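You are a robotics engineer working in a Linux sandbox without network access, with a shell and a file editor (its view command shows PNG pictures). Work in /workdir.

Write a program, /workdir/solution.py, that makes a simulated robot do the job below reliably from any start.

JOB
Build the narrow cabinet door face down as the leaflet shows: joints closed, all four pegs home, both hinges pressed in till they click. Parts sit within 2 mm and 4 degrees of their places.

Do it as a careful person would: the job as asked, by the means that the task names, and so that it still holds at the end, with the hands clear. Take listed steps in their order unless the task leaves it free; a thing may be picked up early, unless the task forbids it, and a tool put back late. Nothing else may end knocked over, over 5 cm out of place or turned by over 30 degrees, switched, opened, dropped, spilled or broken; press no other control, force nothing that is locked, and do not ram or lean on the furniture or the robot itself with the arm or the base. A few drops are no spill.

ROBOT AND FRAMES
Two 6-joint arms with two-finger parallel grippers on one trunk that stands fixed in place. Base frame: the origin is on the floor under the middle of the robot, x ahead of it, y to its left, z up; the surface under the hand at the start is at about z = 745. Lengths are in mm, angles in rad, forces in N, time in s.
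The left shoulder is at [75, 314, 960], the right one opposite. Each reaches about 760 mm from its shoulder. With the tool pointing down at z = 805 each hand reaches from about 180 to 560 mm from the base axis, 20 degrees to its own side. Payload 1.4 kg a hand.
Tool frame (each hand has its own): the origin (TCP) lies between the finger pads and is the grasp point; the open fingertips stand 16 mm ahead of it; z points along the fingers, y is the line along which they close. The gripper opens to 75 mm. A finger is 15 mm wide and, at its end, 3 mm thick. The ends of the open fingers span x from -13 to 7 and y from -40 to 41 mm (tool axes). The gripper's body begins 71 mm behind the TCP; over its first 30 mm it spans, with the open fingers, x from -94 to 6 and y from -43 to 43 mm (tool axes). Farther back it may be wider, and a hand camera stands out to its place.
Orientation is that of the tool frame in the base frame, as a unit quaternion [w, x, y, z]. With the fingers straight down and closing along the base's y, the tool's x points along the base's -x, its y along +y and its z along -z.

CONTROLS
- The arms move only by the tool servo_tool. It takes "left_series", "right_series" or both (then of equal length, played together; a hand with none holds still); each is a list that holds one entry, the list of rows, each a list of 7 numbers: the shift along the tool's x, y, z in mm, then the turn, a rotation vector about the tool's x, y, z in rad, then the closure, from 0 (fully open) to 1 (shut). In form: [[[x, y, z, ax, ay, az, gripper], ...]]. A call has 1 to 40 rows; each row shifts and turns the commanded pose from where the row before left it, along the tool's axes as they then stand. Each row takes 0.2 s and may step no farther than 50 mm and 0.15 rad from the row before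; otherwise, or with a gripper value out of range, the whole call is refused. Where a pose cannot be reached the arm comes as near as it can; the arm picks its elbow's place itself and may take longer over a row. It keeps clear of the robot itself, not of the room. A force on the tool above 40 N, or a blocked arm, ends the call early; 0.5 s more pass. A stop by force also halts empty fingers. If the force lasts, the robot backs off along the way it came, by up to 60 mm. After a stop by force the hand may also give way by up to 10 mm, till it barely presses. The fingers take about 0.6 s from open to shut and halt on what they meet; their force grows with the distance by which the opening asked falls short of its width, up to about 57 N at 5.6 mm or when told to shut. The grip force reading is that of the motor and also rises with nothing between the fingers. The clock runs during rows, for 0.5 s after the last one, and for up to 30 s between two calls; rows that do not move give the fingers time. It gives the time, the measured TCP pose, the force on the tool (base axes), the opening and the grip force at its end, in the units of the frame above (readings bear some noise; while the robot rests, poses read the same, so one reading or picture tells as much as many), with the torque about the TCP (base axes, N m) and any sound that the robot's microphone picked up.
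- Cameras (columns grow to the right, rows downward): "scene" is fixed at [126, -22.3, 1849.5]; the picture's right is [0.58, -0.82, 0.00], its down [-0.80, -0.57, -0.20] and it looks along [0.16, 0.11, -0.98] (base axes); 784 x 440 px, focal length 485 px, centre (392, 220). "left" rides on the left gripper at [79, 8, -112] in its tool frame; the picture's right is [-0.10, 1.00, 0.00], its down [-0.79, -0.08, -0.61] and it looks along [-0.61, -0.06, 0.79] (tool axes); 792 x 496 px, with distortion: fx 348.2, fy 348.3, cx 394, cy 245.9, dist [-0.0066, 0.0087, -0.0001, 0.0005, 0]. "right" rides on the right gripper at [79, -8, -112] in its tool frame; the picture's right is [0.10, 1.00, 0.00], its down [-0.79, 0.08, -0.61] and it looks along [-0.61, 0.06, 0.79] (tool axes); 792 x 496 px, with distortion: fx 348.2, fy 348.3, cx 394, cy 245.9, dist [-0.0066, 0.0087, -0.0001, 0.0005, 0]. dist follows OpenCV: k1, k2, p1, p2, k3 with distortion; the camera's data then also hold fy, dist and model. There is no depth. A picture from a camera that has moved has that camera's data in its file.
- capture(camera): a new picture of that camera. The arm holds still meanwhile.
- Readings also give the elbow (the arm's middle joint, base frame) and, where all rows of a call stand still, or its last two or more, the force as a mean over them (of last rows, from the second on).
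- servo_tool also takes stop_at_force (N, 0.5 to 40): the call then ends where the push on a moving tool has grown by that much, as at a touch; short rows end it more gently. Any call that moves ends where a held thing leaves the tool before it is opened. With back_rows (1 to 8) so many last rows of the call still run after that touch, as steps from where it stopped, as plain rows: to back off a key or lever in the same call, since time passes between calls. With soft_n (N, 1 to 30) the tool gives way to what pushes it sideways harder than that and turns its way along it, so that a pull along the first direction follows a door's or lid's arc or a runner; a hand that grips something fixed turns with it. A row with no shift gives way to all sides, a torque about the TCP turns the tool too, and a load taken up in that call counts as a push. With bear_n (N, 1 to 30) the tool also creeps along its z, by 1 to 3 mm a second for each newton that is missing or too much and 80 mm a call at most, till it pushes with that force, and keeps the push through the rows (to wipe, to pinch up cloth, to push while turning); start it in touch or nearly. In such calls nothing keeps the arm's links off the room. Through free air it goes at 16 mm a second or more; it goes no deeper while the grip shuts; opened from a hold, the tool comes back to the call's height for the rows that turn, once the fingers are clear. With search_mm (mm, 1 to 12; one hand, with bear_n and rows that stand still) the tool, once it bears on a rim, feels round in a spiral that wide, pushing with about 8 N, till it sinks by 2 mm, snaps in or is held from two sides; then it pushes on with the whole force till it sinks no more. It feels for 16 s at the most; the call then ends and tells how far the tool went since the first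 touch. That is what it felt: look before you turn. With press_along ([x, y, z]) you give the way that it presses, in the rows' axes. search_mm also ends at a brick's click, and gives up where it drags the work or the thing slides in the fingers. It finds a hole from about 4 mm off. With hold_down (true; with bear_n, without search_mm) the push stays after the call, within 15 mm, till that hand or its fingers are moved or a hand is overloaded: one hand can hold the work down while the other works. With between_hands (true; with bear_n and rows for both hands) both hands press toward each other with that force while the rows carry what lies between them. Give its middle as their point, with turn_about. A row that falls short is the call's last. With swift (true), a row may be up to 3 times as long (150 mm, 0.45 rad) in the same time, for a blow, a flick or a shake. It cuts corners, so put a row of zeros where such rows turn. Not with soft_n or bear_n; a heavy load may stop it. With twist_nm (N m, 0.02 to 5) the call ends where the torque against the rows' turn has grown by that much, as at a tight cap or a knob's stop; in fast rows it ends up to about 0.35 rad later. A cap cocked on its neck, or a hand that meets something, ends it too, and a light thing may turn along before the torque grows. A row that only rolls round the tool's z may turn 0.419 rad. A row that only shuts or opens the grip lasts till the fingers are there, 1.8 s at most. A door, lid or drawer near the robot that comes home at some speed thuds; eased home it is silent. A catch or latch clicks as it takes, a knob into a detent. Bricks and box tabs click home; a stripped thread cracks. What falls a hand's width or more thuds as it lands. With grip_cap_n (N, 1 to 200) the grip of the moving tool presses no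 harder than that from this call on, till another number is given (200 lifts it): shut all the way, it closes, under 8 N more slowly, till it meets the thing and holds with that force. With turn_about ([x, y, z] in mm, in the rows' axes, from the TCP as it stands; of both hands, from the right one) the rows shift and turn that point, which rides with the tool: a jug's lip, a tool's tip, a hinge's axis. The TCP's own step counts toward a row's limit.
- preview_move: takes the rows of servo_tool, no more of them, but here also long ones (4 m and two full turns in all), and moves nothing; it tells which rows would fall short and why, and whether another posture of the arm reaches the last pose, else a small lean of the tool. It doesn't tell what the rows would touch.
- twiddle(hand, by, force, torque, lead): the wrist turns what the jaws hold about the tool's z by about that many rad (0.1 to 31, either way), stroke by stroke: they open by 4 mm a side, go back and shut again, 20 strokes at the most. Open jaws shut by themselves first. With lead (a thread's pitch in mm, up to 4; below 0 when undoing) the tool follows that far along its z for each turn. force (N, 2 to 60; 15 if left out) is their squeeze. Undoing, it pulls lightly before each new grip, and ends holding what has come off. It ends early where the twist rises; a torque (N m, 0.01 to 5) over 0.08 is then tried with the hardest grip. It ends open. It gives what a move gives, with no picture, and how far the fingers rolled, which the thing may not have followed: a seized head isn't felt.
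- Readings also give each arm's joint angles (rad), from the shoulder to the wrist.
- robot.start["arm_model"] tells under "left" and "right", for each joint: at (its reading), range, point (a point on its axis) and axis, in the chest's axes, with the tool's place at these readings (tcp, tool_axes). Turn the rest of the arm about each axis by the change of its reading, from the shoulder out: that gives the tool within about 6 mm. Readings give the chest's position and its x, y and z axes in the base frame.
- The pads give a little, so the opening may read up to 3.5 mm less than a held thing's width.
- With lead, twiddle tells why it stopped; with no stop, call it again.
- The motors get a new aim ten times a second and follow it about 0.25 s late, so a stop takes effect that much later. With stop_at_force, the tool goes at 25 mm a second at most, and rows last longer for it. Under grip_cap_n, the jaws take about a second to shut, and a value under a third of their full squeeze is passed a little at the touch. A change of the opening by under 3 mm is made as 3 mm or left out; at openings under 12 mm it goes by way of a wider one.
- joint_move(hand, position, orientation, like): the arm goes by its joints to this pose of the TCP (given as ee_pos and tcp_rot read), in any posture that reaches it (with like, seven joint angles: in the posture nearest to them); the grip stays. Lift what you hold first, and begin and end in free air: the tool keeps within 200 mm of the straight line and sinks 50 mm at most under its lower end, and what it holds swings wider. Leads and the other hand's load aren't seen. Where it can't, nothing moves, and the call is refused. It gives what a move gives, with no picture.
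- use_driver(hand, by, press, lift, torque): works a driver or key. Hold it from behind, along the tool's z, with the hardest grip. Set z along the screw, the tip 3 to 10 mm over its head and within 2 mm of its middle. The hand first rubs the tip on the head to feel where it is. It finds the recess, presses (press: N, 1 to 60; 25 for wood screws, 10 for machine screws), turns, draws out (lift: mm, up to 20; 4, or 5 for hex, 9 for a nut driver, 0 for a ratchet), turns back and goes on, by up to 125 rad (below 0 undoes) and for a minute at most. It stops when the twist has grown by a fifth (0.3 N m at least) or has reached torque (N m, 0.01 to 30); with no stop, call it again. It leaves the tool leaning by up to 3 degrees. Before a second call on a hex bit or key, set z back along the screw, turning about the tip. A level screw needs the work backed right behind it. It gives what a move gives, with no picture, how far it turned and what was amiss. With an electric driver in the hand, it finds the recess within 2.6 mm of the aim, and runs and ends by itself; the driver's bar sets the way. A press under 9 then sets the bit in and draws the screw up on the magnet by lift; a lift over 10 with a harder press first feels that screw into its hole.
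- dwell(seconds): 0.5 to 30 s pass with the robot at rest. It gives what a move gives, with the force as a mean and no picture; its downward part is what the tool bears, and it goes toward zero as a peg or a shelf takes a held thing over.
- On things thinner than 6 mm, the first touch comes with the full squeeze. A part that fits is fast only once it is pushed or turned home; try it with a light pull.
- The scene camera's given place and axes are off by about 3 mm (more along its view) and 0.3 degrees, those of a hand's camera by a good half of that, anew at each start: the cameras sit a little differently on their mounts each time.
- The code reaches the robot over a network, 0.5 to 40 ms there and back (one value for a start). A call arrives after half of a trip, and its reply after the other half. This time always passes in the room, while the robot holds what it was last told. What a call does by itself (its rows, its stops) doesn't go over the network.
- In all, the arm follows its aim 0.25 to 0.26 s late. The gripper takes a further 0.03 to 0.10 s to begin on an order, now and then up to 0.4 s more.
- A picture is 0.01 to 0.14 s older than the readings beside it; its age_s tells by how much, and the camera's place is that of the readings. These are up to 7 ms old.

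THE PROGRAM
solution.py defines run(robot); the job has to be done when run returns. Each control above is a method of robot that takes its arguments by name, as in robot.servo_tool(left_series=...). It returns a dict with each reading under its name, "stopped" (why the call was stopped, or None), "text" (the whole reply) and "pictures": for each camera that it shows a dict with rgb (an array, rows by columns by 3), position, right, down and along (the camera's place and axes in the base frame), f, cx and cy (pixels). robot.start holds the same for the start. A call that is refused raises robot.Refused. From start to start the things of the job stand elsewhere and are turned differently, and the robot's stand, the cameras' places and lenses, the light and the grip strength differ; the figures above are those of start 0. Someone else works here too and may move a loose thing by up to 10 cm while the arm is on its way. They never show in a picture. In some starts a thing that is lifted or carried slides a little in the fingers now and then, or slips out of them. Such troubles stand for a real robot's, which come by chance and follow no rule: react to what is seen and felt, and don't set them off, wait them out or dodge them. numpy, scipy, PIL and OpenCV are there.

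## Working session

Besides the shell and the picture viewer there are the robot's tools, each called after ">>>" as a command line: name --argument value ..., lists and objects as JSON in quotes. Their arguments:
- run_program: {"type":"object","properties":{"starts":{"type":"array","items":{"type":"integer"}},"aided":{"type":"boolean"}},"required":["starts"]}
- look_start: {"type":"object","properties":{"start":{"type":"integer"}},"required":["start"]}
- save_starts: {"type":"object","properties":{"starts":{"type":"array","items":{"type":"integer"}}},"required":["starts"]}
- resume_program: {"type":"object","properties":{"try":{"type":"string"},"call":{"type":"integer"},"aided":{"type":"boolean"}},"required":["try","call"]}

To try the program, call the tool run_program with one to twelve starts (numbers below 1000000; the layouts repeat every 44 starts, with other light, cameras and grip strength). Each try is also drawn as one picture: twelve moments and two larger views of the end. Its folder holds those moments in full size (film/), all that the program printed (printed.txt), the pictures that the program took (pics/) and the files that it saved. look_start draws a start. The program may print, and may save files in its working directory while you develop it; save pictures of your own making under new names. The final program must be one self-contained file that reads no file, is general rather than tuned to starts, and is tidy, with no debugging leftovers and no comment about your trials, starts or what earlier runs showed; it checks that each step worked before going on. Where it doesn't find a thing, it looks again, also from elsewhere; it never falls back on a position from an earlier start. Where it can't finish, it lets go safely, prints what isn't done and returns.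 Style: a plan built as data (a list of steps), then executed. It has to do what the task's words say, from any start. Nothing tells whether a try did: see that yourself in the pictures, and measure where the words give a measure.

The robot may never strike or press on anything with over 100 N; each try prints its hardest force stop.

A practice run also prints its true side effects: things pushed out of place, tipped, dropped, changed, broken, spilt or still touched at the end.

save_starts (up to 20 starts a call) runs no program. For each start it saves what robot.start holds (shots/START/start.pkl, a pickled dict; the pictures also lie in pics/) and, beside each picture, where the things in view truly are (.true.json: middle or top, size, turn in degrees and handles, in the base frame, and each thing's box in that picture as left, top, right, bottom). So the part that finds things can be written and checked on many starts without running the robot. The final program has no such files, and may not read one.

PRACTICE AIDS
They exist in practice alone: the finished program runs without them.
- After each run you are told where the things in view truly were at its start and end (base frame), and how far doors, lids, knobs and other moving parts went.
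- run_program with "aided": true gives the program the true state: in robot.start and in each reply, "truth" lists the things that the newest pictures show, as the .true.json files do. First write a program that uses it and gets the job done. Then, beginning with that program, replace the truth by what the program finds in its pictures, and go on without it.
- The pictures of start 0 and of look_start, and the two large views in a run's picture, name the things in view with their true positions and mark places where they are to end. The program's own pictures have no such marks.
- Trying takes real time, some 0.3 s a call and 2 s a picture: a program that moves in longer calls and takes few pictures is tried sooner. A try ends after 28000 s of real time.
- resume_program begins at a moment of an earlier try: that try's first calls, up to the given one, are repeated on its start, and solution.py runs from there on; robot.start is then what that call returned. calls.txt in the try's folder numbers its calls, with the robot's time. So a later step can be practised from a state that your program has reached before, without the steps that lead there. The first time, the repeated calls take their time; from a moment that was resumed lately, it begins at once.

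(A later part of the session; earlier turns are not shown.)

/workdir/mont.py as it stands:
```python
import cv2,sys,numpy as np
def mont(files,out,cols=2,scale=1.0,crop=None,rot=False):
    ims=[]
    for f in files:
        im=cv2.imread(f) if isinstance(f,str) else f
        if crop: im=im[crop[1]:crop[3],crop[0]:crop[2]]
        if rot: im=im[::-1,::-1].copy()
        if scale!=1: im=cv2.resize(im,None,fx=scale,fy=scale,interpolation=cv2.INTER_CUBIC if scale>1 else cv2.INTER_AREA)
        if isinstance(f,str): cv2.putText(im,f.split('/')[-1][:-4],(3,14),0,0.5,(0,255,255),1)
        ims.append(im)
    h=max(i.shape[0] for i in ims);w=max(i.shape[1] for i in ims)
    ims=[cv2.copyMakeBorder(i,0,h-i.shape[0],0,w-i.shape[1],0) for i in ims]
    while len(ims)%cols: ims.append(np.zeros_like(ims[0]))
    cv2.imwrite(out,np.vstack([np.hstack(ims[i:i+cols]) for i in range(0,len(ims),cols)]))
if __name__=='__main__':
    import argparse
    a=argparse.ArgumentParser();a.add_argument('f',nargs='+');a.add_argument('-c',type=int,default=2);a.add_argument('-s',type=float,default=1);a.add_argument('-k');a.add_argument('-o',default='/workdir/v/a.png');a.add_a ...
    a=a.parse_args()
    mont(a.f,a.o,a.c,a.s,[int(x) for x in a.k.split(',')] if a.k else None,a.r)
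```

View /workdir/v/a.png

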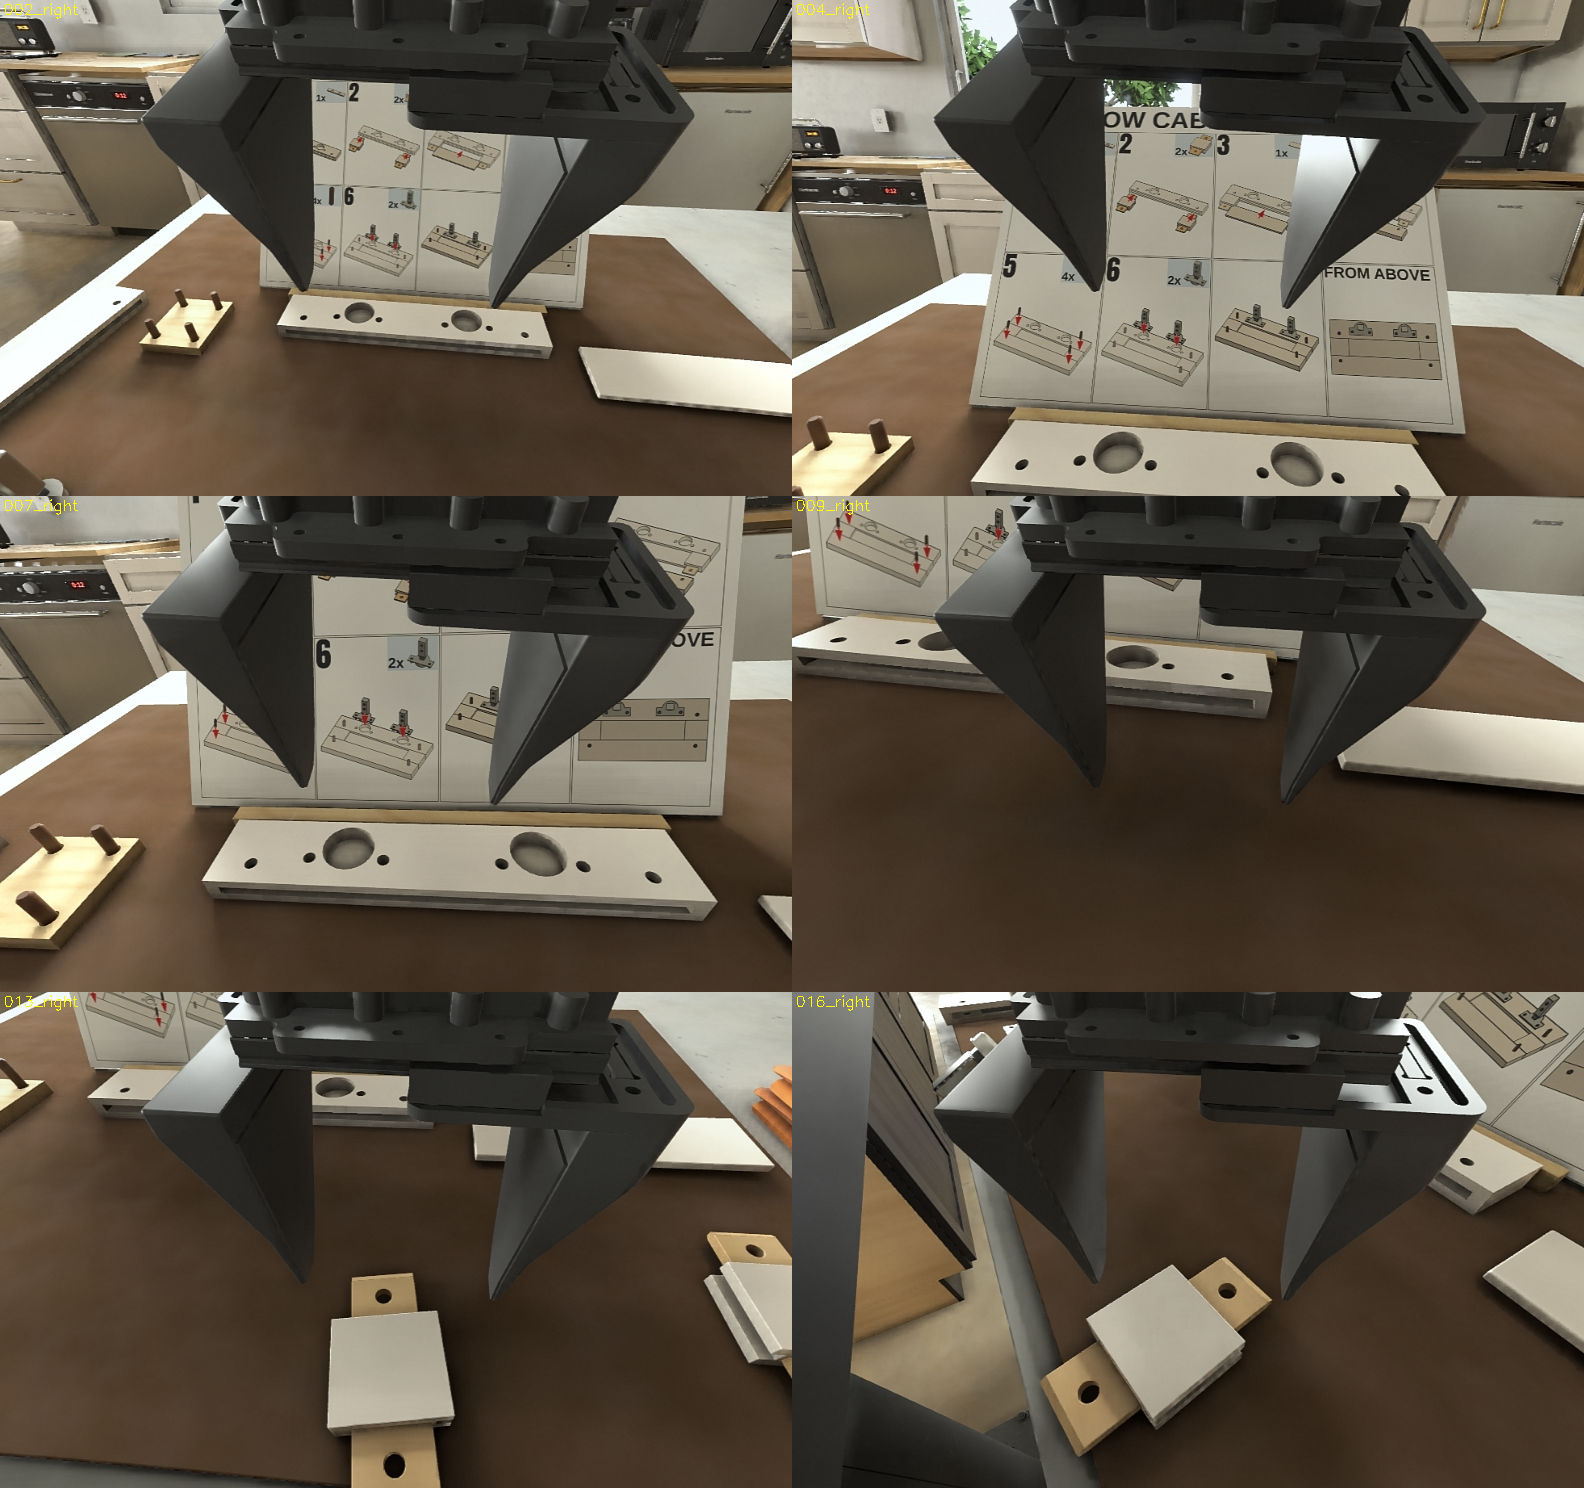

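```bash
cd /workdir/runs/005_start0/pics; python3 /workdir/mont.py 018_right.png 021_right.png 030_left.png 032_left.png 035_left.png 040_left.png -r
```

```text
(no output)
```

View /workdir/v/a.png

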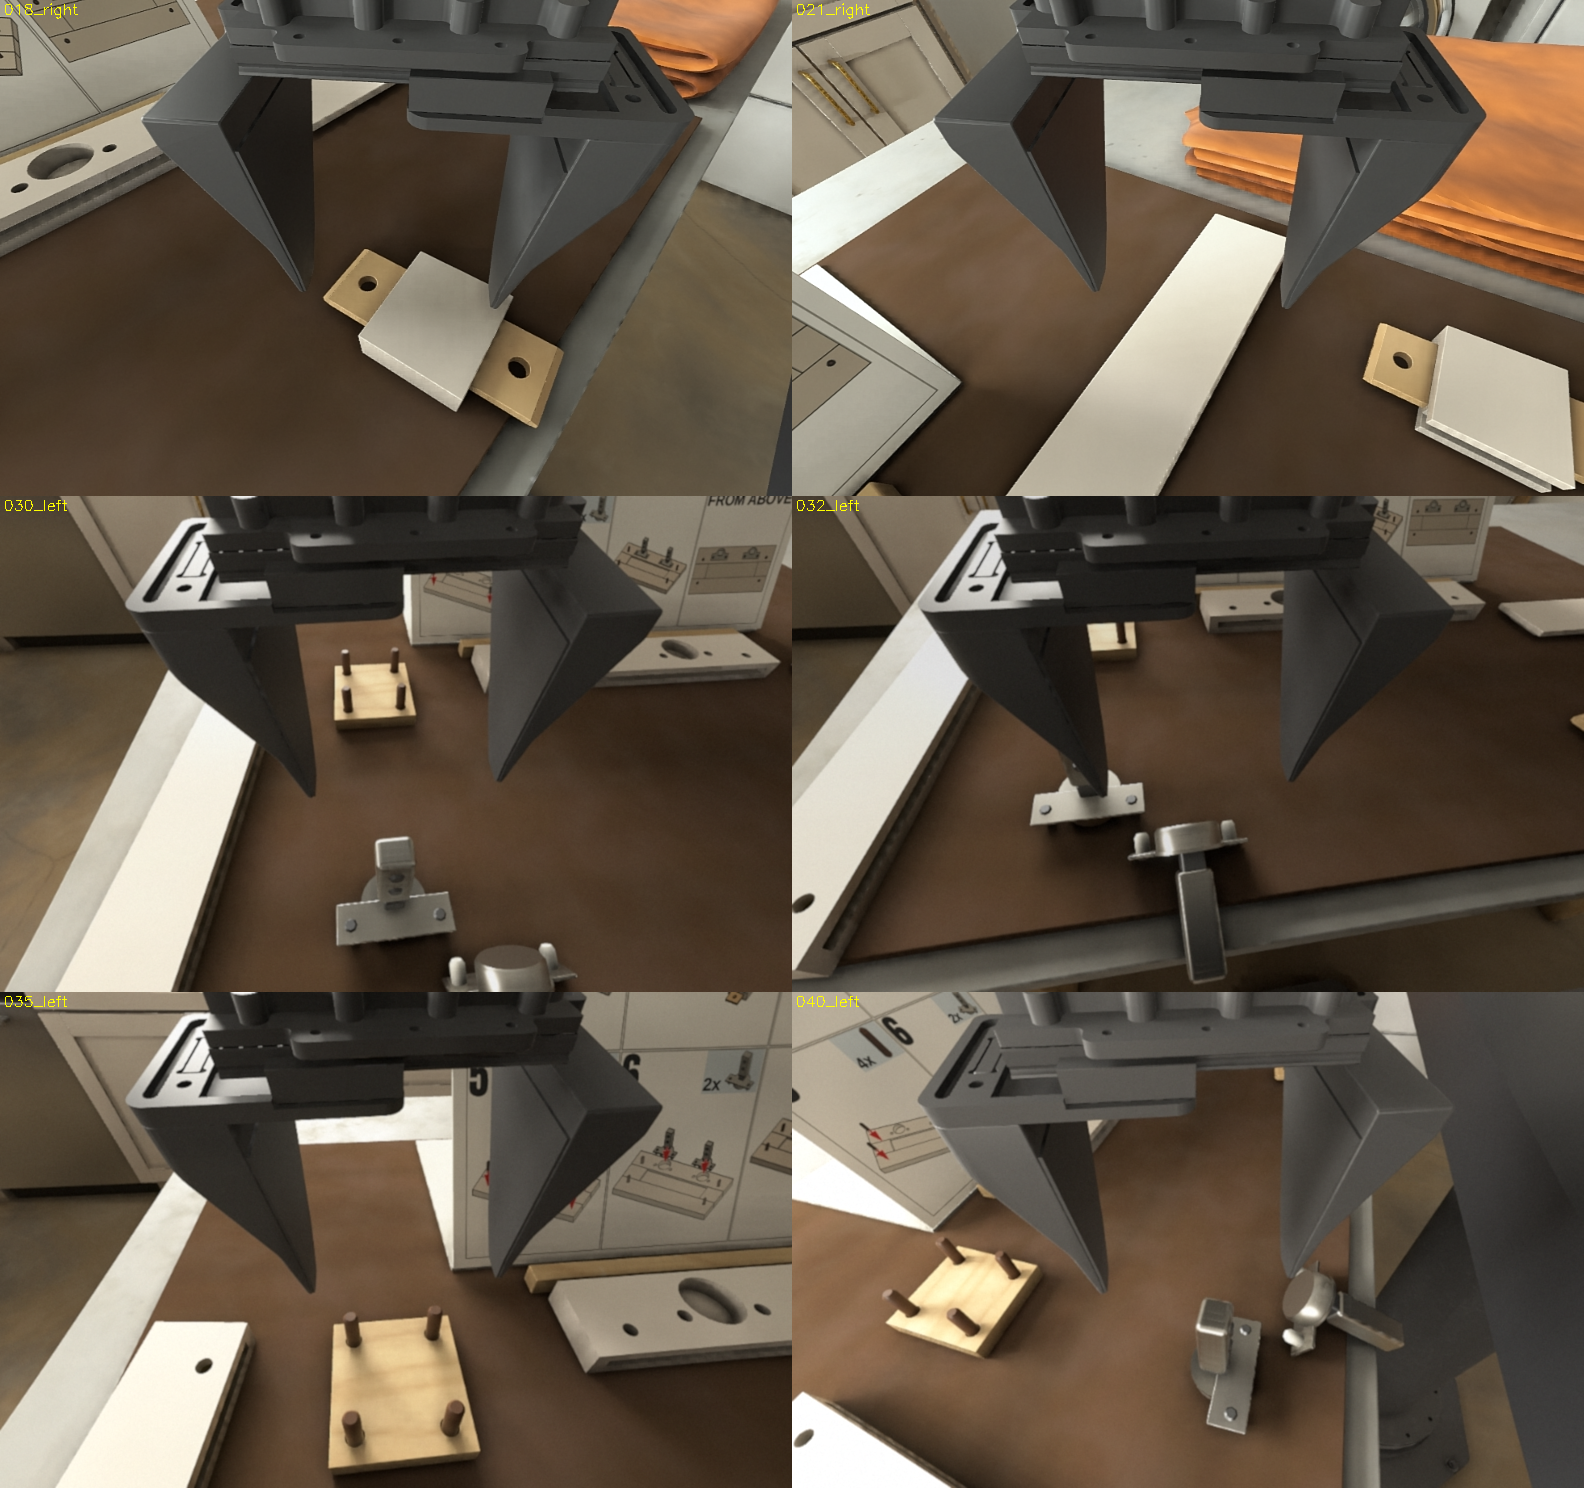

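```bash
cd /workdir; cat > chk.py <<'EOF'
import pickle,numpy as np,re
from scipy.spatial.transform import Rotation as Rot
np.set_printoptions(precision=3,suppress=True,linewidth=170)
def q2R(q): return Rot.from_quat([q[1],q[2],q[3],q[0]]).as_matrix()
def fk(m,q):
    R=np.eye(3);t=np.zeros(3)
    for j in range(7):
        a=np.array(m['axis'][j]);p=np.array(m['point'][j])
        if not a.any(): continue
        Rj=Rot.from_rotvec(a/np.linalg.norm(a)*(q[j]-m['at'][j])).as_matrix()
        t=t+R@(p-Rj@p);R=R@Rj
    return R@m['tcp']+t,R@np.array(m['tool_axes']).T
for s in (0,1,7,17):
    st=pickle.load(open(f'shots/{s}/start.pkl','rb'))
    for h in ('left','right'):
        m=st['arm_model'][h]
        # model at zero-ish reference posture
        q=[0,0,0,np.pi/2,np.pi/2,np.pi/2,0]
        R=np.eye(3);t=np.zeros(3);out=[]
        for j in range(7):
            a=np.array(m['axis'][j]);p=np.array(m['point'][j])
            if not a.any(): continue
            out.append(np.r_[R@p+t,R@a])
            Rj=Rot.from_rotvec(a/np.linalg.norm(a)*(q[j]-m['at'][j])).as_matrix()
            t=t+R@(p-Rj@p);R=R@Rj
        if s==0 or h=='left': print(s,h);print(np.array(out));print(fk(m,q))
        c=st['pictures'][h];Rt=q2R(st[h+'_tcp_rot']);
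        print('cam',Rt.T@(c['position']-st[h+'_ee_pos']),(Rt.T@np.c_[c['right'],c['down'],c['along']]).T.ravel(),c['f'],c['fy'],c['cx'],c['cy'],c['dist'])
EOF
python3 chk.py; python3 -c "
import pickle,numpy as np
for s in range(44):
    st=pickle.load(open(f'shots/{s}/start.pkl','rb'))
    print(s,[(st['pictures'][h]['rgb'].shape[:2],st['pictures'][h]['f'],st['pictures'][h]['cx'],st['pictures'][h]['cy'],st['pictures'][h]['dist'][0]) for h in ('left','right')]) if s%6==0 else 0
"
```

```text
0 left
[[ 60.    300.    -40.9     0.      0.     -1.   ]
 [ 80.017 300.012   0.     -0.      1.      0.   ]
 [ 80.002 300.015 264.039  -0.      1.     -0.   ]
 [324.95  299.954 324.029  -0.      1.     -0.   ]
 [364.456 299.973 250.021   1.      0.      0.   ]
 [325.005 300.04  214.726   0.     -0.      1.   ]]
(array([281.035, 300.046,  83.647]), array([[-1.,  0., -0.],
       [ 0.,  1.,  0.],
       [-0.,  0., -1.]]))
cam [  79.442    7.016 -112.993] [-0.098  0.995 -0.002 -0.787 -0.078 -0.613 -0.61  -0.058  0.79 ] 348.2 348.3 394.0 245.9 [-0.007  0.009 -0.     0.001  0.   ]
0 right
[[  60.    -300.     -40.9      0.       0.       1.   ]
 [  80.032 -299.993    0.      -0.       1.       0.   ]
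 [  80.012 -299.991  264.015   -0.       1.      -0.   ]
 [ 325.041 -299.949  324.008   -0.       1.      -0.   ]
 [ 364.488 -299.955  250.005   -1.      -0.       0.   ]
 [ 324.951 -299.992  214.706    0.       0.      -1.   ]]
(array([ 281.008, -299.956,   83.748]), array([[-1.,  0.,  0.],
       [ 0.,  1.,  0.],
       [-0.,  0., -1.]]))
cam [  78.325   -7.176 -111.917] [ 0.097  0.995 -0.001 -0.787  0.076 -0.613 -0.61   0.06   0.79 ] 348.2 348.3 394.0 245.9 [-0.007  0.009 -0.     0.001  0.   ]
1 left
[[ 60.    300.    -40.9     0.      0.     -1.   ]
 [ 79.997 300.     -0.      0.      1.      0.   ]
 [ 80.009 299.974 263.987   0.      1.      0.   ]
 [324.975 299.985 323.993   0.      1.     -0.   ]
 [364.452 300.026 249.976   1.     -0.      0.   ]
 [325.032 299.939 214.689  -0.      0.      1.   ]]
(array([280.942, 299.989,  83.678]), array([[-1.,  0.,  0.],
       [ 0.,  1., -0.],
       [-0., -0., -1.]]))
cam [  79.086    8.593 -112.748] [-0.097  0.995  0.001 -0.787 -0.076 -0.613 -0.609 -0.061  0.79 ] 348.2 348.3 394.0 245.9 [-0.007  0.009 -0.     0.001  0.   ]
cam [  79.133   -8.637 -112.28 ] [ 0.098  0.995  0.    -0.787  0.078 -0.612 -0.609  0.06   0.791] 348.2 348.3 394.0 245.9 [-0.007  0.009 -0.     0.001  0.   ]
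7 left
[[ 60.    300.    -40.9     0.      0.     -1.   ]
 [ 80.048 299.977   0.     -0.      1.      0.   ]
 [ 80.03  299.967 263.988  -0.      1.     -0.   ]
 [324.995 299.999 324.027  -0.      1.     -0.   ]
 [364.494 300.006 249.97    1.      0.      0.   ]
 [325.008 299.998 214.692  -0.      0.      1.   ]]
(array([281.056, 299.993,  83.645]), array([[-1., -0.,  0.],
       [-0.,  1., -0.],
       [-0.,  0., -1.]]))
cam [  79.394    7.062 -112.734] [-0.098  0.995 -0.001 -0.787 -0.078 -0.612 -0.609 -0.059  0.791] 348.2 348.3 394.0 245.9 [-0.007  0.009 -0.     0.001  0.   ]
cam [  78.086   -6.73  -112.137] [ 0.097  0.995 -0.002 -0.788  0.076 -0.611 -0.608  0.06   0.791] 348.2 348.3 394.0 245.9 [-0.007  0.009 -0.     0.001  0.   ]
17 left
[[ 60.    300.    -40.9     0.      0.     -1.   ]
 [ 80.006 299.987   0.     -0.      1.      0.   ]
 [ 80.03  300.004 263.979  -0.      1.      0.   ]
 [324.993 299.925 324.007  -0.      1.     -0.   ]
 [364.543 299.999 249.992   1.      0.      0.   ]
 [324.961 299.976 214.694  -0.     -0.      1.   ]]
(array([280.982, 300.006,  83.658]), array([[-1., -0.,  0.],
       [-0.,  1.,  0.],
       [-0.,  0., -1.]]))
cam [  78.696    8.091 -113.085] [-0.097  0.995 -0.001 -0.788 -0.078 -0.611 -0.608 -0.058  0.792] 348.2 348.3 394.0 245.9 [-0.007  0.009 -0.     0.001  0.   ]
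cam [  79.456   -8.56  -111.938] [ 0.1    0.995 -0.    -0.788  0.079 -0.611 -0.608  0.061  0.792] 348.2 348.3 394.0 245.9 [-0.007  0.009 -0.     0.001  0.   ]
0 [((496, 792), 348.2, 394.0, 245.9, np.float64(-0.0066)), ((496, 792), 348.2, 394.0, 245.9, np.float64(-0.0066))]
6 [((496, 792), 348.2, 394.0, 245.9, np.float64(-0.0066)), ((496, 792), 348.2, 394.0, 245.9, np.float64(-0.0066))]
12 [((496, 792), 348.2, 394.0, 245.9, np.float64(-0.0066)), ((496, 792), 348.2, 394.0, 245.9, np.float64(-0.0066))]
18 [((496, 792), 348.2, 394.0, 245.9, np.float64(-0.0066)), ((496, 792), 348.2, 394.0, 245.9, np.float64(-0.0066))]
24 [((496, 792), 348.2, 394.0, 245.9, np.float64(-0.0066)), ((496, 792), 348.2, 394.0, 245.9, np.float64(-0.0066))]
30 [((496, 792), 348.2, 394.0, 245.9, np.float64(-0.0066)), ((496, 792), 348.2, 394.0, 245.9, np.float64(-0.0066))]
36 [((496, 792), 348.2, 394.0, 245.9, np.float64(-0.0066)), ((496, 792), 348.2, 394.0, 245.9, np.float64(-0.0066))]
42 [((496, 792), 348.2, 394.0, 245.9, np.float64(-0.0066)), ((496, 792), 348.2, 394.0, 245.9, np.float64(-0.0066))]
```

```bash
cd /workdir; cat > kin.py <<'EOF'
import numpy as np
from scipy.spatial.transform import Rotation as Rot
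DOWN=np.diag([-1.,1,-1])
SIDE={'left':1,'right':-1}
LOW=np.array([-2.583,-1.535,0.035,-1.535,-1.535,-2.059]); HIGH=np.array([3.019,2.059,3.054,1.535,1.535,2.059])
def rx(a): c,s=np.cos(a),np.sin(a); return np.array([[1,0,0],[0,c,-s],[0,s,c]])
def ry(a): c,s=np.cos(a),np.sin(a); return np.array([[c,0,s],[0,1,0],[-s,0,c]])
def rz(a): c,s=np.cos(a),np.sin(a); return np.array([[c,-s,0],[s,c,0],[0,0,1]])
def pose(R=np.eye(3),p=(0,0,0)):
    T=np.eye(4);T[:3,:3]=R;T[:3,3]=p;return T
def inv(T): return pose(T[:3,:3].T,-T[:3,:3].T@T[:3,3])
def rotvec(R): return Rot.from_matrix(R[:3,:3]).as_rotvec()
def rot(v): return Rot.from_rotvec(v).as_matrix()
def ori(yaw=0,pitch=0,roll=0): return rz(np.radians(yaw))@ry(np.radians(pitch))@rx(np.radians(roll))@DOWN
def read_pose(r,h):
    w,x,y,z=r[h+'_tcp_rot']; return pose(Rot.from_quat([x,y,z,w]).as_matrix(),r[h+'_ee_pos'])
def read_q(r,h):
    q=np.array(r[h+'_joint angles'])[[0,1,3,4,5,6]]; q[4]-=np.pi/2; return q
def chain(h,q):
    s=SIDE[h]
    A=pose(rz(-s*q[0]),(60,300*s,960))
    B=A@pose(ry(q[1]),(20,0,0))
    C=B@pose(ry(q[2]-np.pi/2),(0,0,264))
    D=C@pose(ry(q[3]-np.pi/2),(245,0,60))
    E=D@pose(rx(s*q[4]),(0,0,-74))
    F=E@pose(rz(s*q[5]))
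    return [A,B,C,D,E,F,F@pose(DOWN,(-44,0,-166.3))]
def fk(h,q): return chain(h,q)[-1]
def ik(h,T):
    s=SIDE[h]
    w=T[:3,:3]@(-44,0,-166.3)+T[:3,3]-(60,300*s,960)
    az=np.arctan2(w[1],w[0])
    M=rz(-az)@T[:3,:3]@DOWN
    pitch=np.arctan2(M[0,2],M[2,2]); side=-np.arcsin(np.clip(M[1,2],-1,1)); roll=np.arctan2(M[1,0],M[1,1])
    x=np.hypot(w[0],w[1])-20+74*np.sin(pitch); z=w[2]+74*np.cos(pitch)
    a,b,d=264,np.hypot(245,60),np.hypot(x,z)
    c=(d*d-a*a-b*b)/(2*a*b)
    if abs(c)>1: return None
    bend=np.arccos(c)
    q2=np.arctan2(x,z)-np.arctan2(b*np.sin(bend),a+b*np.cos(bend))
    q3=bend+np.arctan2(60,245)
    return np.array([-s*az,q2,q3,pitch-q2-q3+np.pi,s*side,s*roll])
def jac(h,q):
    s=SIDE[h];L=chain(h,q);p=L[-1][:3,3]
    ax=[-s*L[0][:3,2],L[1][:3,1],L[2][:3,1],L[3][:3,1],s*L[4][:3,0],s*L[5][:3,2]]
    return np.array([np.r_[np.cross(a,p-l[:3,3]),a] for a,l in zip(ax,L)]).T
EOF
python3 -c "
from kin import *
import pickle
np.set_printoptions(precision=4,suppress=True,linewidth=170)
for s in (0,1,7,17):
    st=pickle.load(open(f'shots/{s}/start.pkl','rb'))
    for h in ('left','right'):
        T=read_pose(st,h);q=read_q(st,h)
        print(ik(h,T)-q,(fk(h,q)-T)[:3,3])
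"
cat > solution.py <<'EOF'
import pickle,time
EOF
cat kin.py >> solution.py; cat >> solution.py <<'EOF'
def run(robot):
    cmd={h:read_pose(robot.start,h) for h in SIDE}
    log=[]; last={'r':robot.start}
    def rows_to(h,T,g,step=25,ang=0.12):
        A=cmd[h]; rv=rotvec(inv(A)@T); d=T[:3,3]-A[:3,3]
        n=int(max(1,np.ceil(np.linalg.norm(d)/step),np.ceil(np.linalg.norm(rv)/ang)))
        rows=[];Rc=A[:3,:3]
        for i in range(n):
            rows.append([float(x) for x in list(Rc.T@d/n)+list(rv/n)+[g]]); Rc=Rc@rot(rv/n)
        cmd[h]=T.copy(); return rows
    def move(h,T,g=0,wait=2,**k):
        q=ik(h,T)
        if q is None or (q<LOW).any() or (q>HIGH).any(): print('skip',h,T[:3,3],q); return False
        rows=rows_to(h,T,g,**k)+[[0,0,0,0,0,0,g]]*wait
        r=robot.servo_tool(**{h+'_series':[rows]}); last['r']=r
        log.append(dict(h=h,cmd=T.copy(),r={k:v for k,v in r.items() if k not in('pictures','text')}))
        return True
    def snap(h):
        r=robot.capture(camera=h); log[-1]['pic']=r['pictures'][h]; log[-1]['truth']=r.get('truth')
    B=[t for t in robot.start['truth'] if t['name']=='bored stile'][0]['centre']; bx,by=B[:2]
    rng=np.random.default_rng(int(bx+by))
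    for h in ('right','left'):
        s=SIDE[h]; k=0
        if h=='right': move('left',pose(ori(),(250,450,970)))
        else: move('right',pose(ori(),(300,-300,970)))
        while k<16:
            yaw=rng.uniform(-50,50); pitch=rng.uniform(-30,10); roll=rng.uniform(-15,15)
            R=ori(yaw,pitch,roll); z=rng.uniform(825,930)
            look=R@np.array([-0.35,0,0.93]); camz=z+(R@(79,0,-112))[2]
            cam=np.array([bx,by+rng.uniform(-60,60),773])-look*(773-camz)/look[2]
            p=cam-R@(79,0,-112)
            body=p+R@(-94,0,-71)
            if body[0]>bx+54+(body[2]-754)*0.73-50 or p[0]>bx+10 or p[0]<220: continue
            q=ik(h,pose(R,p))
            if q is None or (q<LOW+.1).any() or (q>HIGH-.1).any() or q[2]<0.6: continue
            move(h,pose(R,p)); snap(h); k+=1
        move(h,pose(ori(),(330,by+100*s,930)))
        q0=ik(h,cmd[h])
        for j in range(6):
            for d in [0.06,0.03,0.02,0.01,0,-0.01,-0.02,-0.03,-0.06,-0.05,-0.04,-0.03,-0.02,0]:
                q=q0.copy();q[j]+=d; move(h,fk(h,q),wait=0); log[-1]['sweep']=j
    pickle.dump(log,open('log.pkl','wb'))
EOF
```

```text
[ 0.0011  0.0013 -0.0007  0.0009 -0.002  -0.0009] [-0.4298  0.4118  0.1993]
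[-0.0012  0.001  -0.001   0.0004  0.0003 -0.0002] [-0.4319  0.1839  0.0649]
[ 0.0009  0.0012 -0.0002 -0.0001  0.0006  0.0009] [-0.1487  0.1643  0.2628]
[-0.0017 -0.0003  0.0014 -0.0007  0.0009  0.0003] [-0.5361  0.5215  0.2515]
[ 0.0005  0.0017 -0.      0.0001  0.0003  0.0006] [-0.0437  0.0791  0.3712]
[ 0.0012  0.0002  0.     -0.     -0.0003 -0.0008] [ 0.1148 -0.3373  0.0589]
[-0.0009  0.0006  0.001  -0.001  -0.0005  0.0012] [ 0.1206 -0.0219  0.4159]
[ 0.0002 -0.0011  0.0007  0.0007 -0.0006  0.0002] [ 0.2492 -0.3057 -0.1397]
```

>>> run_program --starts '[0,12,27]' --aided true

```text
start 0: the program ran to its end; ended at 202 s after 236 calls; force stops 0; side effects: none; picture: runs/006_start0/film.png
truly, at the start (base frame, mm): bored stile middle [501.0, 46.0, 763.0], turned -90.0 degrees; plain stile middle [367.0, 427.0, 763.0], turned -6.0 degrees; door rail middle [266.0, -87.0, 763.0], turned -81.0 degrees; door rail middle [310.0, -289.0, 763.0], turned 90.0 degrees; raised door panel middle [455.0, -239.0, 760.0], turned -90.0 degrees; walnut peg middle [451.0, 326.0, 772.0], turned -90.0 degrees; walnut peg middle [451.0, 281.0, 772.0], turned -90.0 degrees; walnut peg middle [501.0, 326.0, 772.0], turned -90.0 degrees; walnut peg middle [501.0, 281.0, 772.0], turned -90.0 degrees; press-in hinge middle [290.0, 304.0, 790.0], turned -90.0 degrees; press-in hinge middle [224.0, 250.0, 760.0], turned -89.0 degrees; door layout board middle [488.0, 46.0, 756.0], turned -90.0 degrees; cabinet door leaflet middle [651.0, 46.0, 887.0], turned -90.0 degrees
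truly, at the end (base frame, mm): bored stile middle [416.0, 71.0, 763.0], turned -88.0 degrees; plain stile middle [367.0, 427.0, 763.0], turned -6.0 degrees; door rail middle [266.0, -87.0, 763.0], turned -81.0 degrees; door rail middle [310.0, -289.0, 763.0], turned 90.0 degrees; raised door panel middle [455.0, -239.0, 760.0], turned -90.0 degrees; walnut peg middle [501.0, 281.0, 772.0], turned -90.0 degrees; press-in hinge middle [290.0, 304.0, 790.0], turned -90.0 degrees; press-in hinge middle [224.0, 250.0, 760.0], turned -89.0 degrees; door layout board middle [488.0, 46.0, 756.0], turned -90.0 degrees; folded orange t-shirt middle [404.0, -531.0, 774.0], turned -89.0 degrees; folded orange t-shirt middle [412.0, -528.0, 754.0], turned -91.0 degrees; cabinet door leaflet middle [651.0, 46.0, 887.0], turned -90.0 degrees

start 12: the program ran to its end; ended at 204 s after 236 calls; force stops 0; side effects: none; picture: runs/006_start12/film.png
truly, at the start (base frame, mm): bored stile middle [451.0, 96.0, 763.0], turned -90.0 degrees; plain stile middle [346.0, 461.0, 763.0], turned 0.0 degrees; door rail middle [240.0, -133.0, 763.0], turned -134.0 degrees; door rail middle [218.0, -241.0, 763.0], turned -73.0 degrees; raised door panel middle [405.0, -189.0, 760.0], turned -90.0 degrees; walnut peg middle [401.0, 376.0, 772.0], turned -90.0 degrees; walnut peg middle [401.0, 331.0, 772.0], turned -90.0 degrees; walnut peg middle [451.0, 376.0, 772.0], turned -90.0 degrees; walnut peg middle [451.0, 331.0, 772.0], turned -90.0 degrees; press-in hinge middle [240.0, 354.0, 790.0], turned -90.0 degrees; press-in hinge middle [320.0, 354.0, 790.0], turned -90.0 degrees; door layout board middle [438.0, 96.0, 756.0], turned -90.0 degrees;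 cabinet door leaflet middle [601.0, 96.0, 887.0], turned -90.0 degrees
truly, at the end (base frame, mm): bored stile middle [451.0, 96.0, 763.0], turned -90.0 degrees; plain stile middle [346.0, 461.0, 763.0], turned 0.0 degrees; door rail middle [240.0, -133.0, 763.0], turned -134.0 degrees; door rail middle [218.0, -241.0, 763.0], turned -73.0 degrees; raised door panel middle [405.0, -189.0, 760.0], turned -90.0 degrees; walnut peg middle [401.0, 376.0, 772.0], turned -90.0 degrees; walnut peg middle [401.0, 331.0, 772.0], turned -90.0 degrees; walnut peg middle [451.0, 376.0, 772.0], turned -90.0 degrees; walnut peg middle [451.0, 331.0, 772.0], turned -90.0 degrees; press-in hinge middle [240.0, 354.0, 790.0], turned -90.0 degrees; press-in hinge middle [320.0, 354.0, 790.0], turned -90.0 degrees; door layout board middle [438.0, 96.0, 756.0], turned -90.0 degrees; folded orange t-shirt middle [354.0, -481.0, 774.0], turned -89.0 degrees; folded orange t-shirt middle [362.0, -478.0, 754.0], turned -91.0 degrees; cabinet door leaflet middle [601.0, 96.0, 887.0], turned -90.0 degrees

start 27: the program ran to its end; ended at 201 s after 236 calls; force stops 0; side effects: none; picture: runs/006_start27/film.png
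truly, at the start (base frame, mm): bored stile middle [500.0, -54.0, 763.0], turned -90.0 degrees; plain stile middle [396.0, 311.0, 763.0], turned 0.0 degrees; door rail middle [287.0, -264.0, 763.0], turned -52.0 degrees; door rail middle [286.0, -123.0, 763.0], turned -111.0 degrees; raised door panel middle [455.0, -339.0, 760.0], turned -90.0 degrees; walnut peg middle [451.0, 226.0, 772.0], turned -90.0 degrees; walnut peg middle [451.0, 181.0, 772.0], turned -90.0 degrees; walnut peg middle [501.0, 226.0, 772.0], turned -90.0 degrees; walnut peg middle [501.0, 181.0, 772.0], turned -90.0 degrees; press-in hinge middle [290.0, 204.0, 790.0], turned -90.0 degrees; press-in hinge middle [370.0, 204.0, 790.0], turned -90.0 degrees; door layout board middle [488.0, -54.0, 756.0], turned -90.0 degrees; cabinet door leaflet middle [651.0, -54.0, 887.0], turned -90.0 degrees
truly, at the end (base frame, mm): bored stile middle [500.0, -54.0, 763.0], turned -90.0 degrees; plain stile middle [396.0, 311.0, 763.0], turned 0.0 degrees; door rail middle [287.0, -264.0, 763.0], turned -52.0 degrees; door rail middle [286.0, -123.0, 763.0], turned -111.0 degrees; raised door panel middle [455.0, -339.0, 760.0], turned -90.0 degrees; walnut peg middle [451.0, 181.0, 772.0], turned -90.0 degrees; walnut peg middle [501.0, 226.0, 772.0], turned -90.0 degrees; walnut peg middle [501.0, 181.0, 772.0], turned -90.0 degrees; press-in hinge middle [290.0, 204.0, 790.0], turned -90.0 degrees; press-in hinge middle [370.0, 204.0, 790.0], turned -90.0 degrees; door layout board middle [488.0, -54.0, 756.0], turned -90.0 degrees; cabinet door leaflet middle [651.0, -54.0, 887.0], turned -90.0 degrees; folded orange t-shirt middle [404.0, -631.0, 774.0], turned -89.0 degrees; folded orange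 t-shirt middle [412.0, -628.0, 754.0], turned -91.0 degrees
```

```bash
cd /workdir; cat > an1.py <<'EOF'
from kin import *
import pickle
np.set_printoptions(precision=1,suppress=True,linewidth=190)
for s in (0,12,27):
    L=pickle.load(open(f'runs/006_start{s}/log.pkl','rb'))
    print(s,[ (i,[t['centre'] for t in e['truth'] if t['name']=='bored stile'][0][:2]) for i,e in enumerate(L) if e.get('truth') and any(t['name']=='bored stile' for t in e['truth'])][::2] if s==0 else '')
    for h in ('right','left'):
        for j in range(6):
            E=[e for e in L if e['h']==h and e.get('sweep')==j]
            print(s,h,j,np.array([(read_q(e['r'],h)-ik(h,e['cmd']))[j]*1000 for e in E]))
        if s==0:
            for e in L:
                if e['h']==h and 'pic' in e: print('  ',(read_q(e['r'],h)-ik(h,e['cmd']))*1000, e['r'][h+'_ft_force'])
EOF
python3 an1.py
```

```text
0 [(1, [501.0, 46.0]), (3, [501.0, 46.0]), (5, [501.0, 46.0]), (7, [501.0, 46.0]), (9, [501.0, 46.0]), (11, [501.0, 46.0]), (13, [416.0, 71.0]), (15, [416.0, 71.0]), (103, [416.0, 71.0]), (105, [416.0, 71.0]), (107, [416.0, 71.0]), (109, [416.0, 71.0]), (111, [416.0, 71.0]), (113, [416.0, 71.0]), (115, [416.0, 71.0]), (117, [416.0, 71.0])]
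0 right 0 [-12.6   8.4   6.4   9.4   9.4   8.4   9.4   9.4   8.4  -0.6  -6.6  -7.6  -9.6  -8.6]
0 right 1 [-16.1  13.9  23.9  33.9  29.9  39.9  32.9  29.9  30.9  20.9  10.9   0.9  -8.1 -21.1]
0 right 2 [-20.7   8.3  16.3  21.3  11.3   9.3  16.3  15.3  12.3   2.3  -7.7 -17.7 -18.7 -14.7]
0 right 3 [-22.8  10.2  20.2  23.2  26.2  19.2  22.2  19.2  23.2   6.2  -3.8 -11.8 -16.8 -20.8]
0 right 4 [-19.8  13.2  16.2  14.2  17.2  13.2  16.2  14.2  20.2   4.2  -3.8  -8.8 -12.8 -11.8]
0 right 5 [-28.6   7.4  17.4  16.4  19.4  20.4  22.4  21.4  23.4   5.4  -4.6 -13.6 -19.6 -16.6]
   [  8.2 -26.2  10.    3.  -12.2 -15.2] [-1.5, -1.9, 0.1]
   [ -7.7  43.4 -25.1  27.3 -15.6  17.1] [3.4, 1.9, 0.0]
   [ -7.9  37.8 -21.7  21.9   0.9  17.5] [2.1, 2.6, -0.1]
   [  5.7  35.6   8.2 -10.5   9.7 -15.3] [0.3, 0.4, -1.0]
   [  5.4 -27.   21.7 -18.9   8.7 -17.5] [-2.7, -2.1, -0.7]
   [  6.9 -26.3  11.6   9.6  10.5  13.7] [-1.1, -1.0, 0.2]
   [ -4.9  30.4  -2.8 -25.  -19.8 -17.6] [1.9, 0.9, 0.3]
   [  2.6 -22.9  29.1   9.3  15.6  13.2] [-2.6, -1.4, 0.7]
   [ 10.5 -22.5   4.4 -12.5  -8.4 -12.8] [-2.3, -2.2, 0.0]
   [ -0.3  35.2 -19.1  18.7 -10.6  19.8] [2.5, 2.5, 0.2]
   [  4.6 -19.   -2.2  -9.9  16.6  16.4] [-2.3, -1.3, -0.8]
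   [ -9.6  -4.5  21.8 -21.7 -19.6 -22.4] [-1.4, -0.9, 0.5]
   [  3.3  33.6 -13.   12.7  13.2  15.4] [1.6, 1.9, 0.0]
   [ -2.3 -16.1   3.6 -12.8 -13.7 -18.8] [-0.9, -1.0, 0.0]
   [ -0.2 -24.3  27.2   6.6 -13.4 -18.7] [-1.6, -2.1, -0.5]
   [ -6.8 -27.8  22.1  -4.9  12.4  13. ] [-3.2, -2.5, 0.0]
0 left 0 [-1.  6.  6.  5.  7. 11.  6. 10.  9.  4. -2. -2. -3. -2.]
0 left 1 [-22.2  11.8  19.8  29.8  27.8  26.8  27.8  22.8  27.8  16.8   6.8  -3.2 -12.2 -16.2]
0 left 2 [ -4.1  15.9  21.9  24.9  18.9  15.9  21.9  15.9  21.9   9.9  -0.1  -6.1 -13.1 -17.1]
0 left 3 [-17.3  17.7  18.7  21.7  21.7  18.7  18.7  14.7  16.7   3.7  -5.3 -11.3 -16.3 -19.3]
0 left 4 [-17.8  15.2  15.2  14.2  19.2  13.2  20.2  16.2  20.2   4.2  -3.8  -9.8  -7.8 -13.8]
0 left 5 [-22.  11.  21.  17.  15.  13.  18.  17.  19.   6.  -2. -12. -19. -16.]
   [ -5.9 -29.3  30.5 -15.5  12.    3.9] [-2.8, 0.4, -0.3]
   [  0.4  28.7   4.1 -12.4 -13.4 -16.8] [0.5, -1.7, -1.1]
   [  4.4 -22.2  16.1  -8.7  11.1 -12.1] [-2.0, 1.8, -0.8]
   [  8.4 -28.9   5.3 -18.1  12.2 -11.9] [-1.8, 1.0, -0.7]
   [-3.9 33.5 -6.6 11.7 -8.6 15.1] [1.9, -1.2, -0.4]
   [  6.6 -31.2  18.3 -14.5  14.9  11.3] [-3.5, 1.4, -0.2]
   [ -1.7  26.7  14.2 -11.6  -8.4 -13.2] [-0.1, 0.8, -0.1]
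   [ -0.   16.8  19.3   8.7 -12.6  12. ] [0.4, -1.6, -0.6]
   [  4.6 -27.8  28.  -17.2   9.1 -14.1] [-1.3, 2.7, -1.1]
   [ -1.4 -34.7  34.6 -21.8  14.8  15.5] [-3.1, 0.7, -1.2]
   [ -1.9  26.9 -18.5  23.5 -11.1  11.5] [1.2, -0.9, 1.3]
   [  4.4 -18.1   2.9  -2.1  15.  -16.8] [-2.9, 0.1, -0.2]
   [ -1.6  36.8 -13.1  14.3 -11.7  12.9] [2.6, -1.8, -0.3]
   [  3.5 -27.5   5.1 -16.2  12.9  12.6] [-1.9, 0.4, 1.0]
   [ -1.4  28.7 -19.1   8.1  -8.2 -16.9] [1.9, -1.3, 1.4]
   [ -4.4 -17.1   8.6 -10.4 -12.7  11. ] [-2.1, 1.0, 0.4]
12 
12 right 0 [-7.9 10.1  6.1 12.1 10.1  8.1  9.1  9.1 11.1  1.1 -3.9 -9.9 -4.9 -5.9]
12 right 1 [-25.7   8.3  18.3  28.3  34.3  37.3  33.3  35.3  32.3  20.3  10.3   0.3  -7.7 -26.7]
12 right 2 [ -8.2  13.8  11.8  17.8  11.8  13.8  21.8  15.8  16.8   2.8   2.8  -5.2  -6.2 -10.2]
12 right 3 [-43.7 -13.7  -3.7   4.3  12.3  19.3  22.3  16.3  18.3   3.3  -4.7 -13.7 -17.7 -15.7]
12 right 4 [-23.8  10.2  16.2  21.2  17.2  20.2  18.2  21.2  20.2   8.2   0.2  -8.8 -18.8 -17.8]
12 right 5 [-21.9  15.1  18.1  19.1  19.1  20.1  20.1  23.1  21.1   6.1  -3.9 -11.9 -16.9 -13.9]
12 left 0 [ -2.8   3.2   6.2   2.2   1.2   2.2   2.2   0.2  -2.8  -9.8 -12.8 -13.8  -9.8  -7.8]
12 left 1 [-17.1  12.9  20.9  30.9  31.9  27.9  30.9  26.9  25.9  13.9   5.9  -4.1 -14.1 -22.1]
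12 left 2 [ -2.7  23.3  19.3  27.3  29.3  21.3  21.3  22.3  17.3   7.3  -2.7 -12.7 -15.7 -21.7]
12 left 3 [ -9.7  13.3   9.3  12.3  17.3  17.3  13.3  16.3   9.3  -3.7 -12.7 -18.7 -12.7 -13.7]
12 left 4 [-26.8  10.2  16.2  18.2  19.2  19.2  20.2  19.2  18.2   6.2  -3.8 -11.8 -18.8 -22.8]
12 left 5 [-21.8  13.2  16.2  17.2  13.2  20.2  18.2  15.2  21.2   8.2  -0.8 -10.8  -9.8 -14.8]
27 
27 right 0 [-3.2 12.8 12.8 10.8 11.8 10.8  8.8 11.8 10.8  0.8 -4.2 -4.2 -5.2 -2.2]
27 right 1 [-25.2   6.8  16.8  26.8  26.8  29.8  32.8  22.8  26.8  15.8   6.8  -3.2 -13.2 -17.2]
27 right 2 [-17.2  12.8  16.8  19.8  17.8  17.8  16.8  18.8  11.8  -0.2  -8.2 -18.2 -23.2 -18.2]
27 right 3 [-19.2  17.8  19.8  16.8  16.8  15.8  17.8  16.8  22.8   8.8   0.8  -9.2 -12.2 -16.2]
27 right 4 [-16.8  13.2  18.2  18.2  21.2  17.2  22.2  18.2  23.2   6.2   0.2  -9.8 -14.8 -15.8]
27 right 5 [-19.2  14.8  10.8  13.8  14.8  14.8  15.8  15.8  18.8   5.8  -4.2 -12.2 -15.2 -18.2]
27 left 0 [ -7.2  10.8   8.8   7.8   8.8   4.8   6.8   5.8   2.8  -3.2 -10.2  -9.2  -9.2  -8.2]
27 left 1 [-32.9  -1.9   8.1  18.1  27.1  24.1  27.1  29.1  22.1  10.1   0.1  -9.9 -17.9 -27.9]
27 left 2 [  0.8  25.8  28.8  17.8  20.8  21.8  22.8  25.8  19.8   9.8  -0.2  -9.2 -10.2 -14.2]
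27 left 3 [-28.5   8.5  13.5  14.5  13.5  15.5  19.5  14.5  14.5   4.5  -5.5 -15.5 -20.5 -19.5]
27 left 4 [-21.8  12.2  18.2  23.2  19.2  22.2  18.2  21.2  21.2   6.2  -1.8  -9.8 -14.8 -17.8]
27 left 5 [-26.2   8.8  13.8  11.8   8.8  13.8  11.8   9.8  14.8  -0.2  -8.2 -15.2 -16.2 -22.2]
```

```bash
cd /workdir; python3 -c "
import cv2,numpy as np
P='runs/005_start0/pics/'
def c(f,x0,y0,x1,y1,s):
    im=cv2.imread(P+f)[::-1,::-1][y0:y1,x0:x1]
    im=(255*(im/255.)**0.75).astype(np.uint8)
    return cv2.resize(im,None,fx=s,fy=s,interpolation=cv2.INTER_CUBIC)
from mont import mont
mont([c('016_right.png',240,255,490,475,3),c('021_right.png',560,300,792,496,3),c('009_right.png',320,130,500,235,4),c('013_right.png',690,225,792,385,3)],'v/a.png',2)
"
```

```text
(no output)
```

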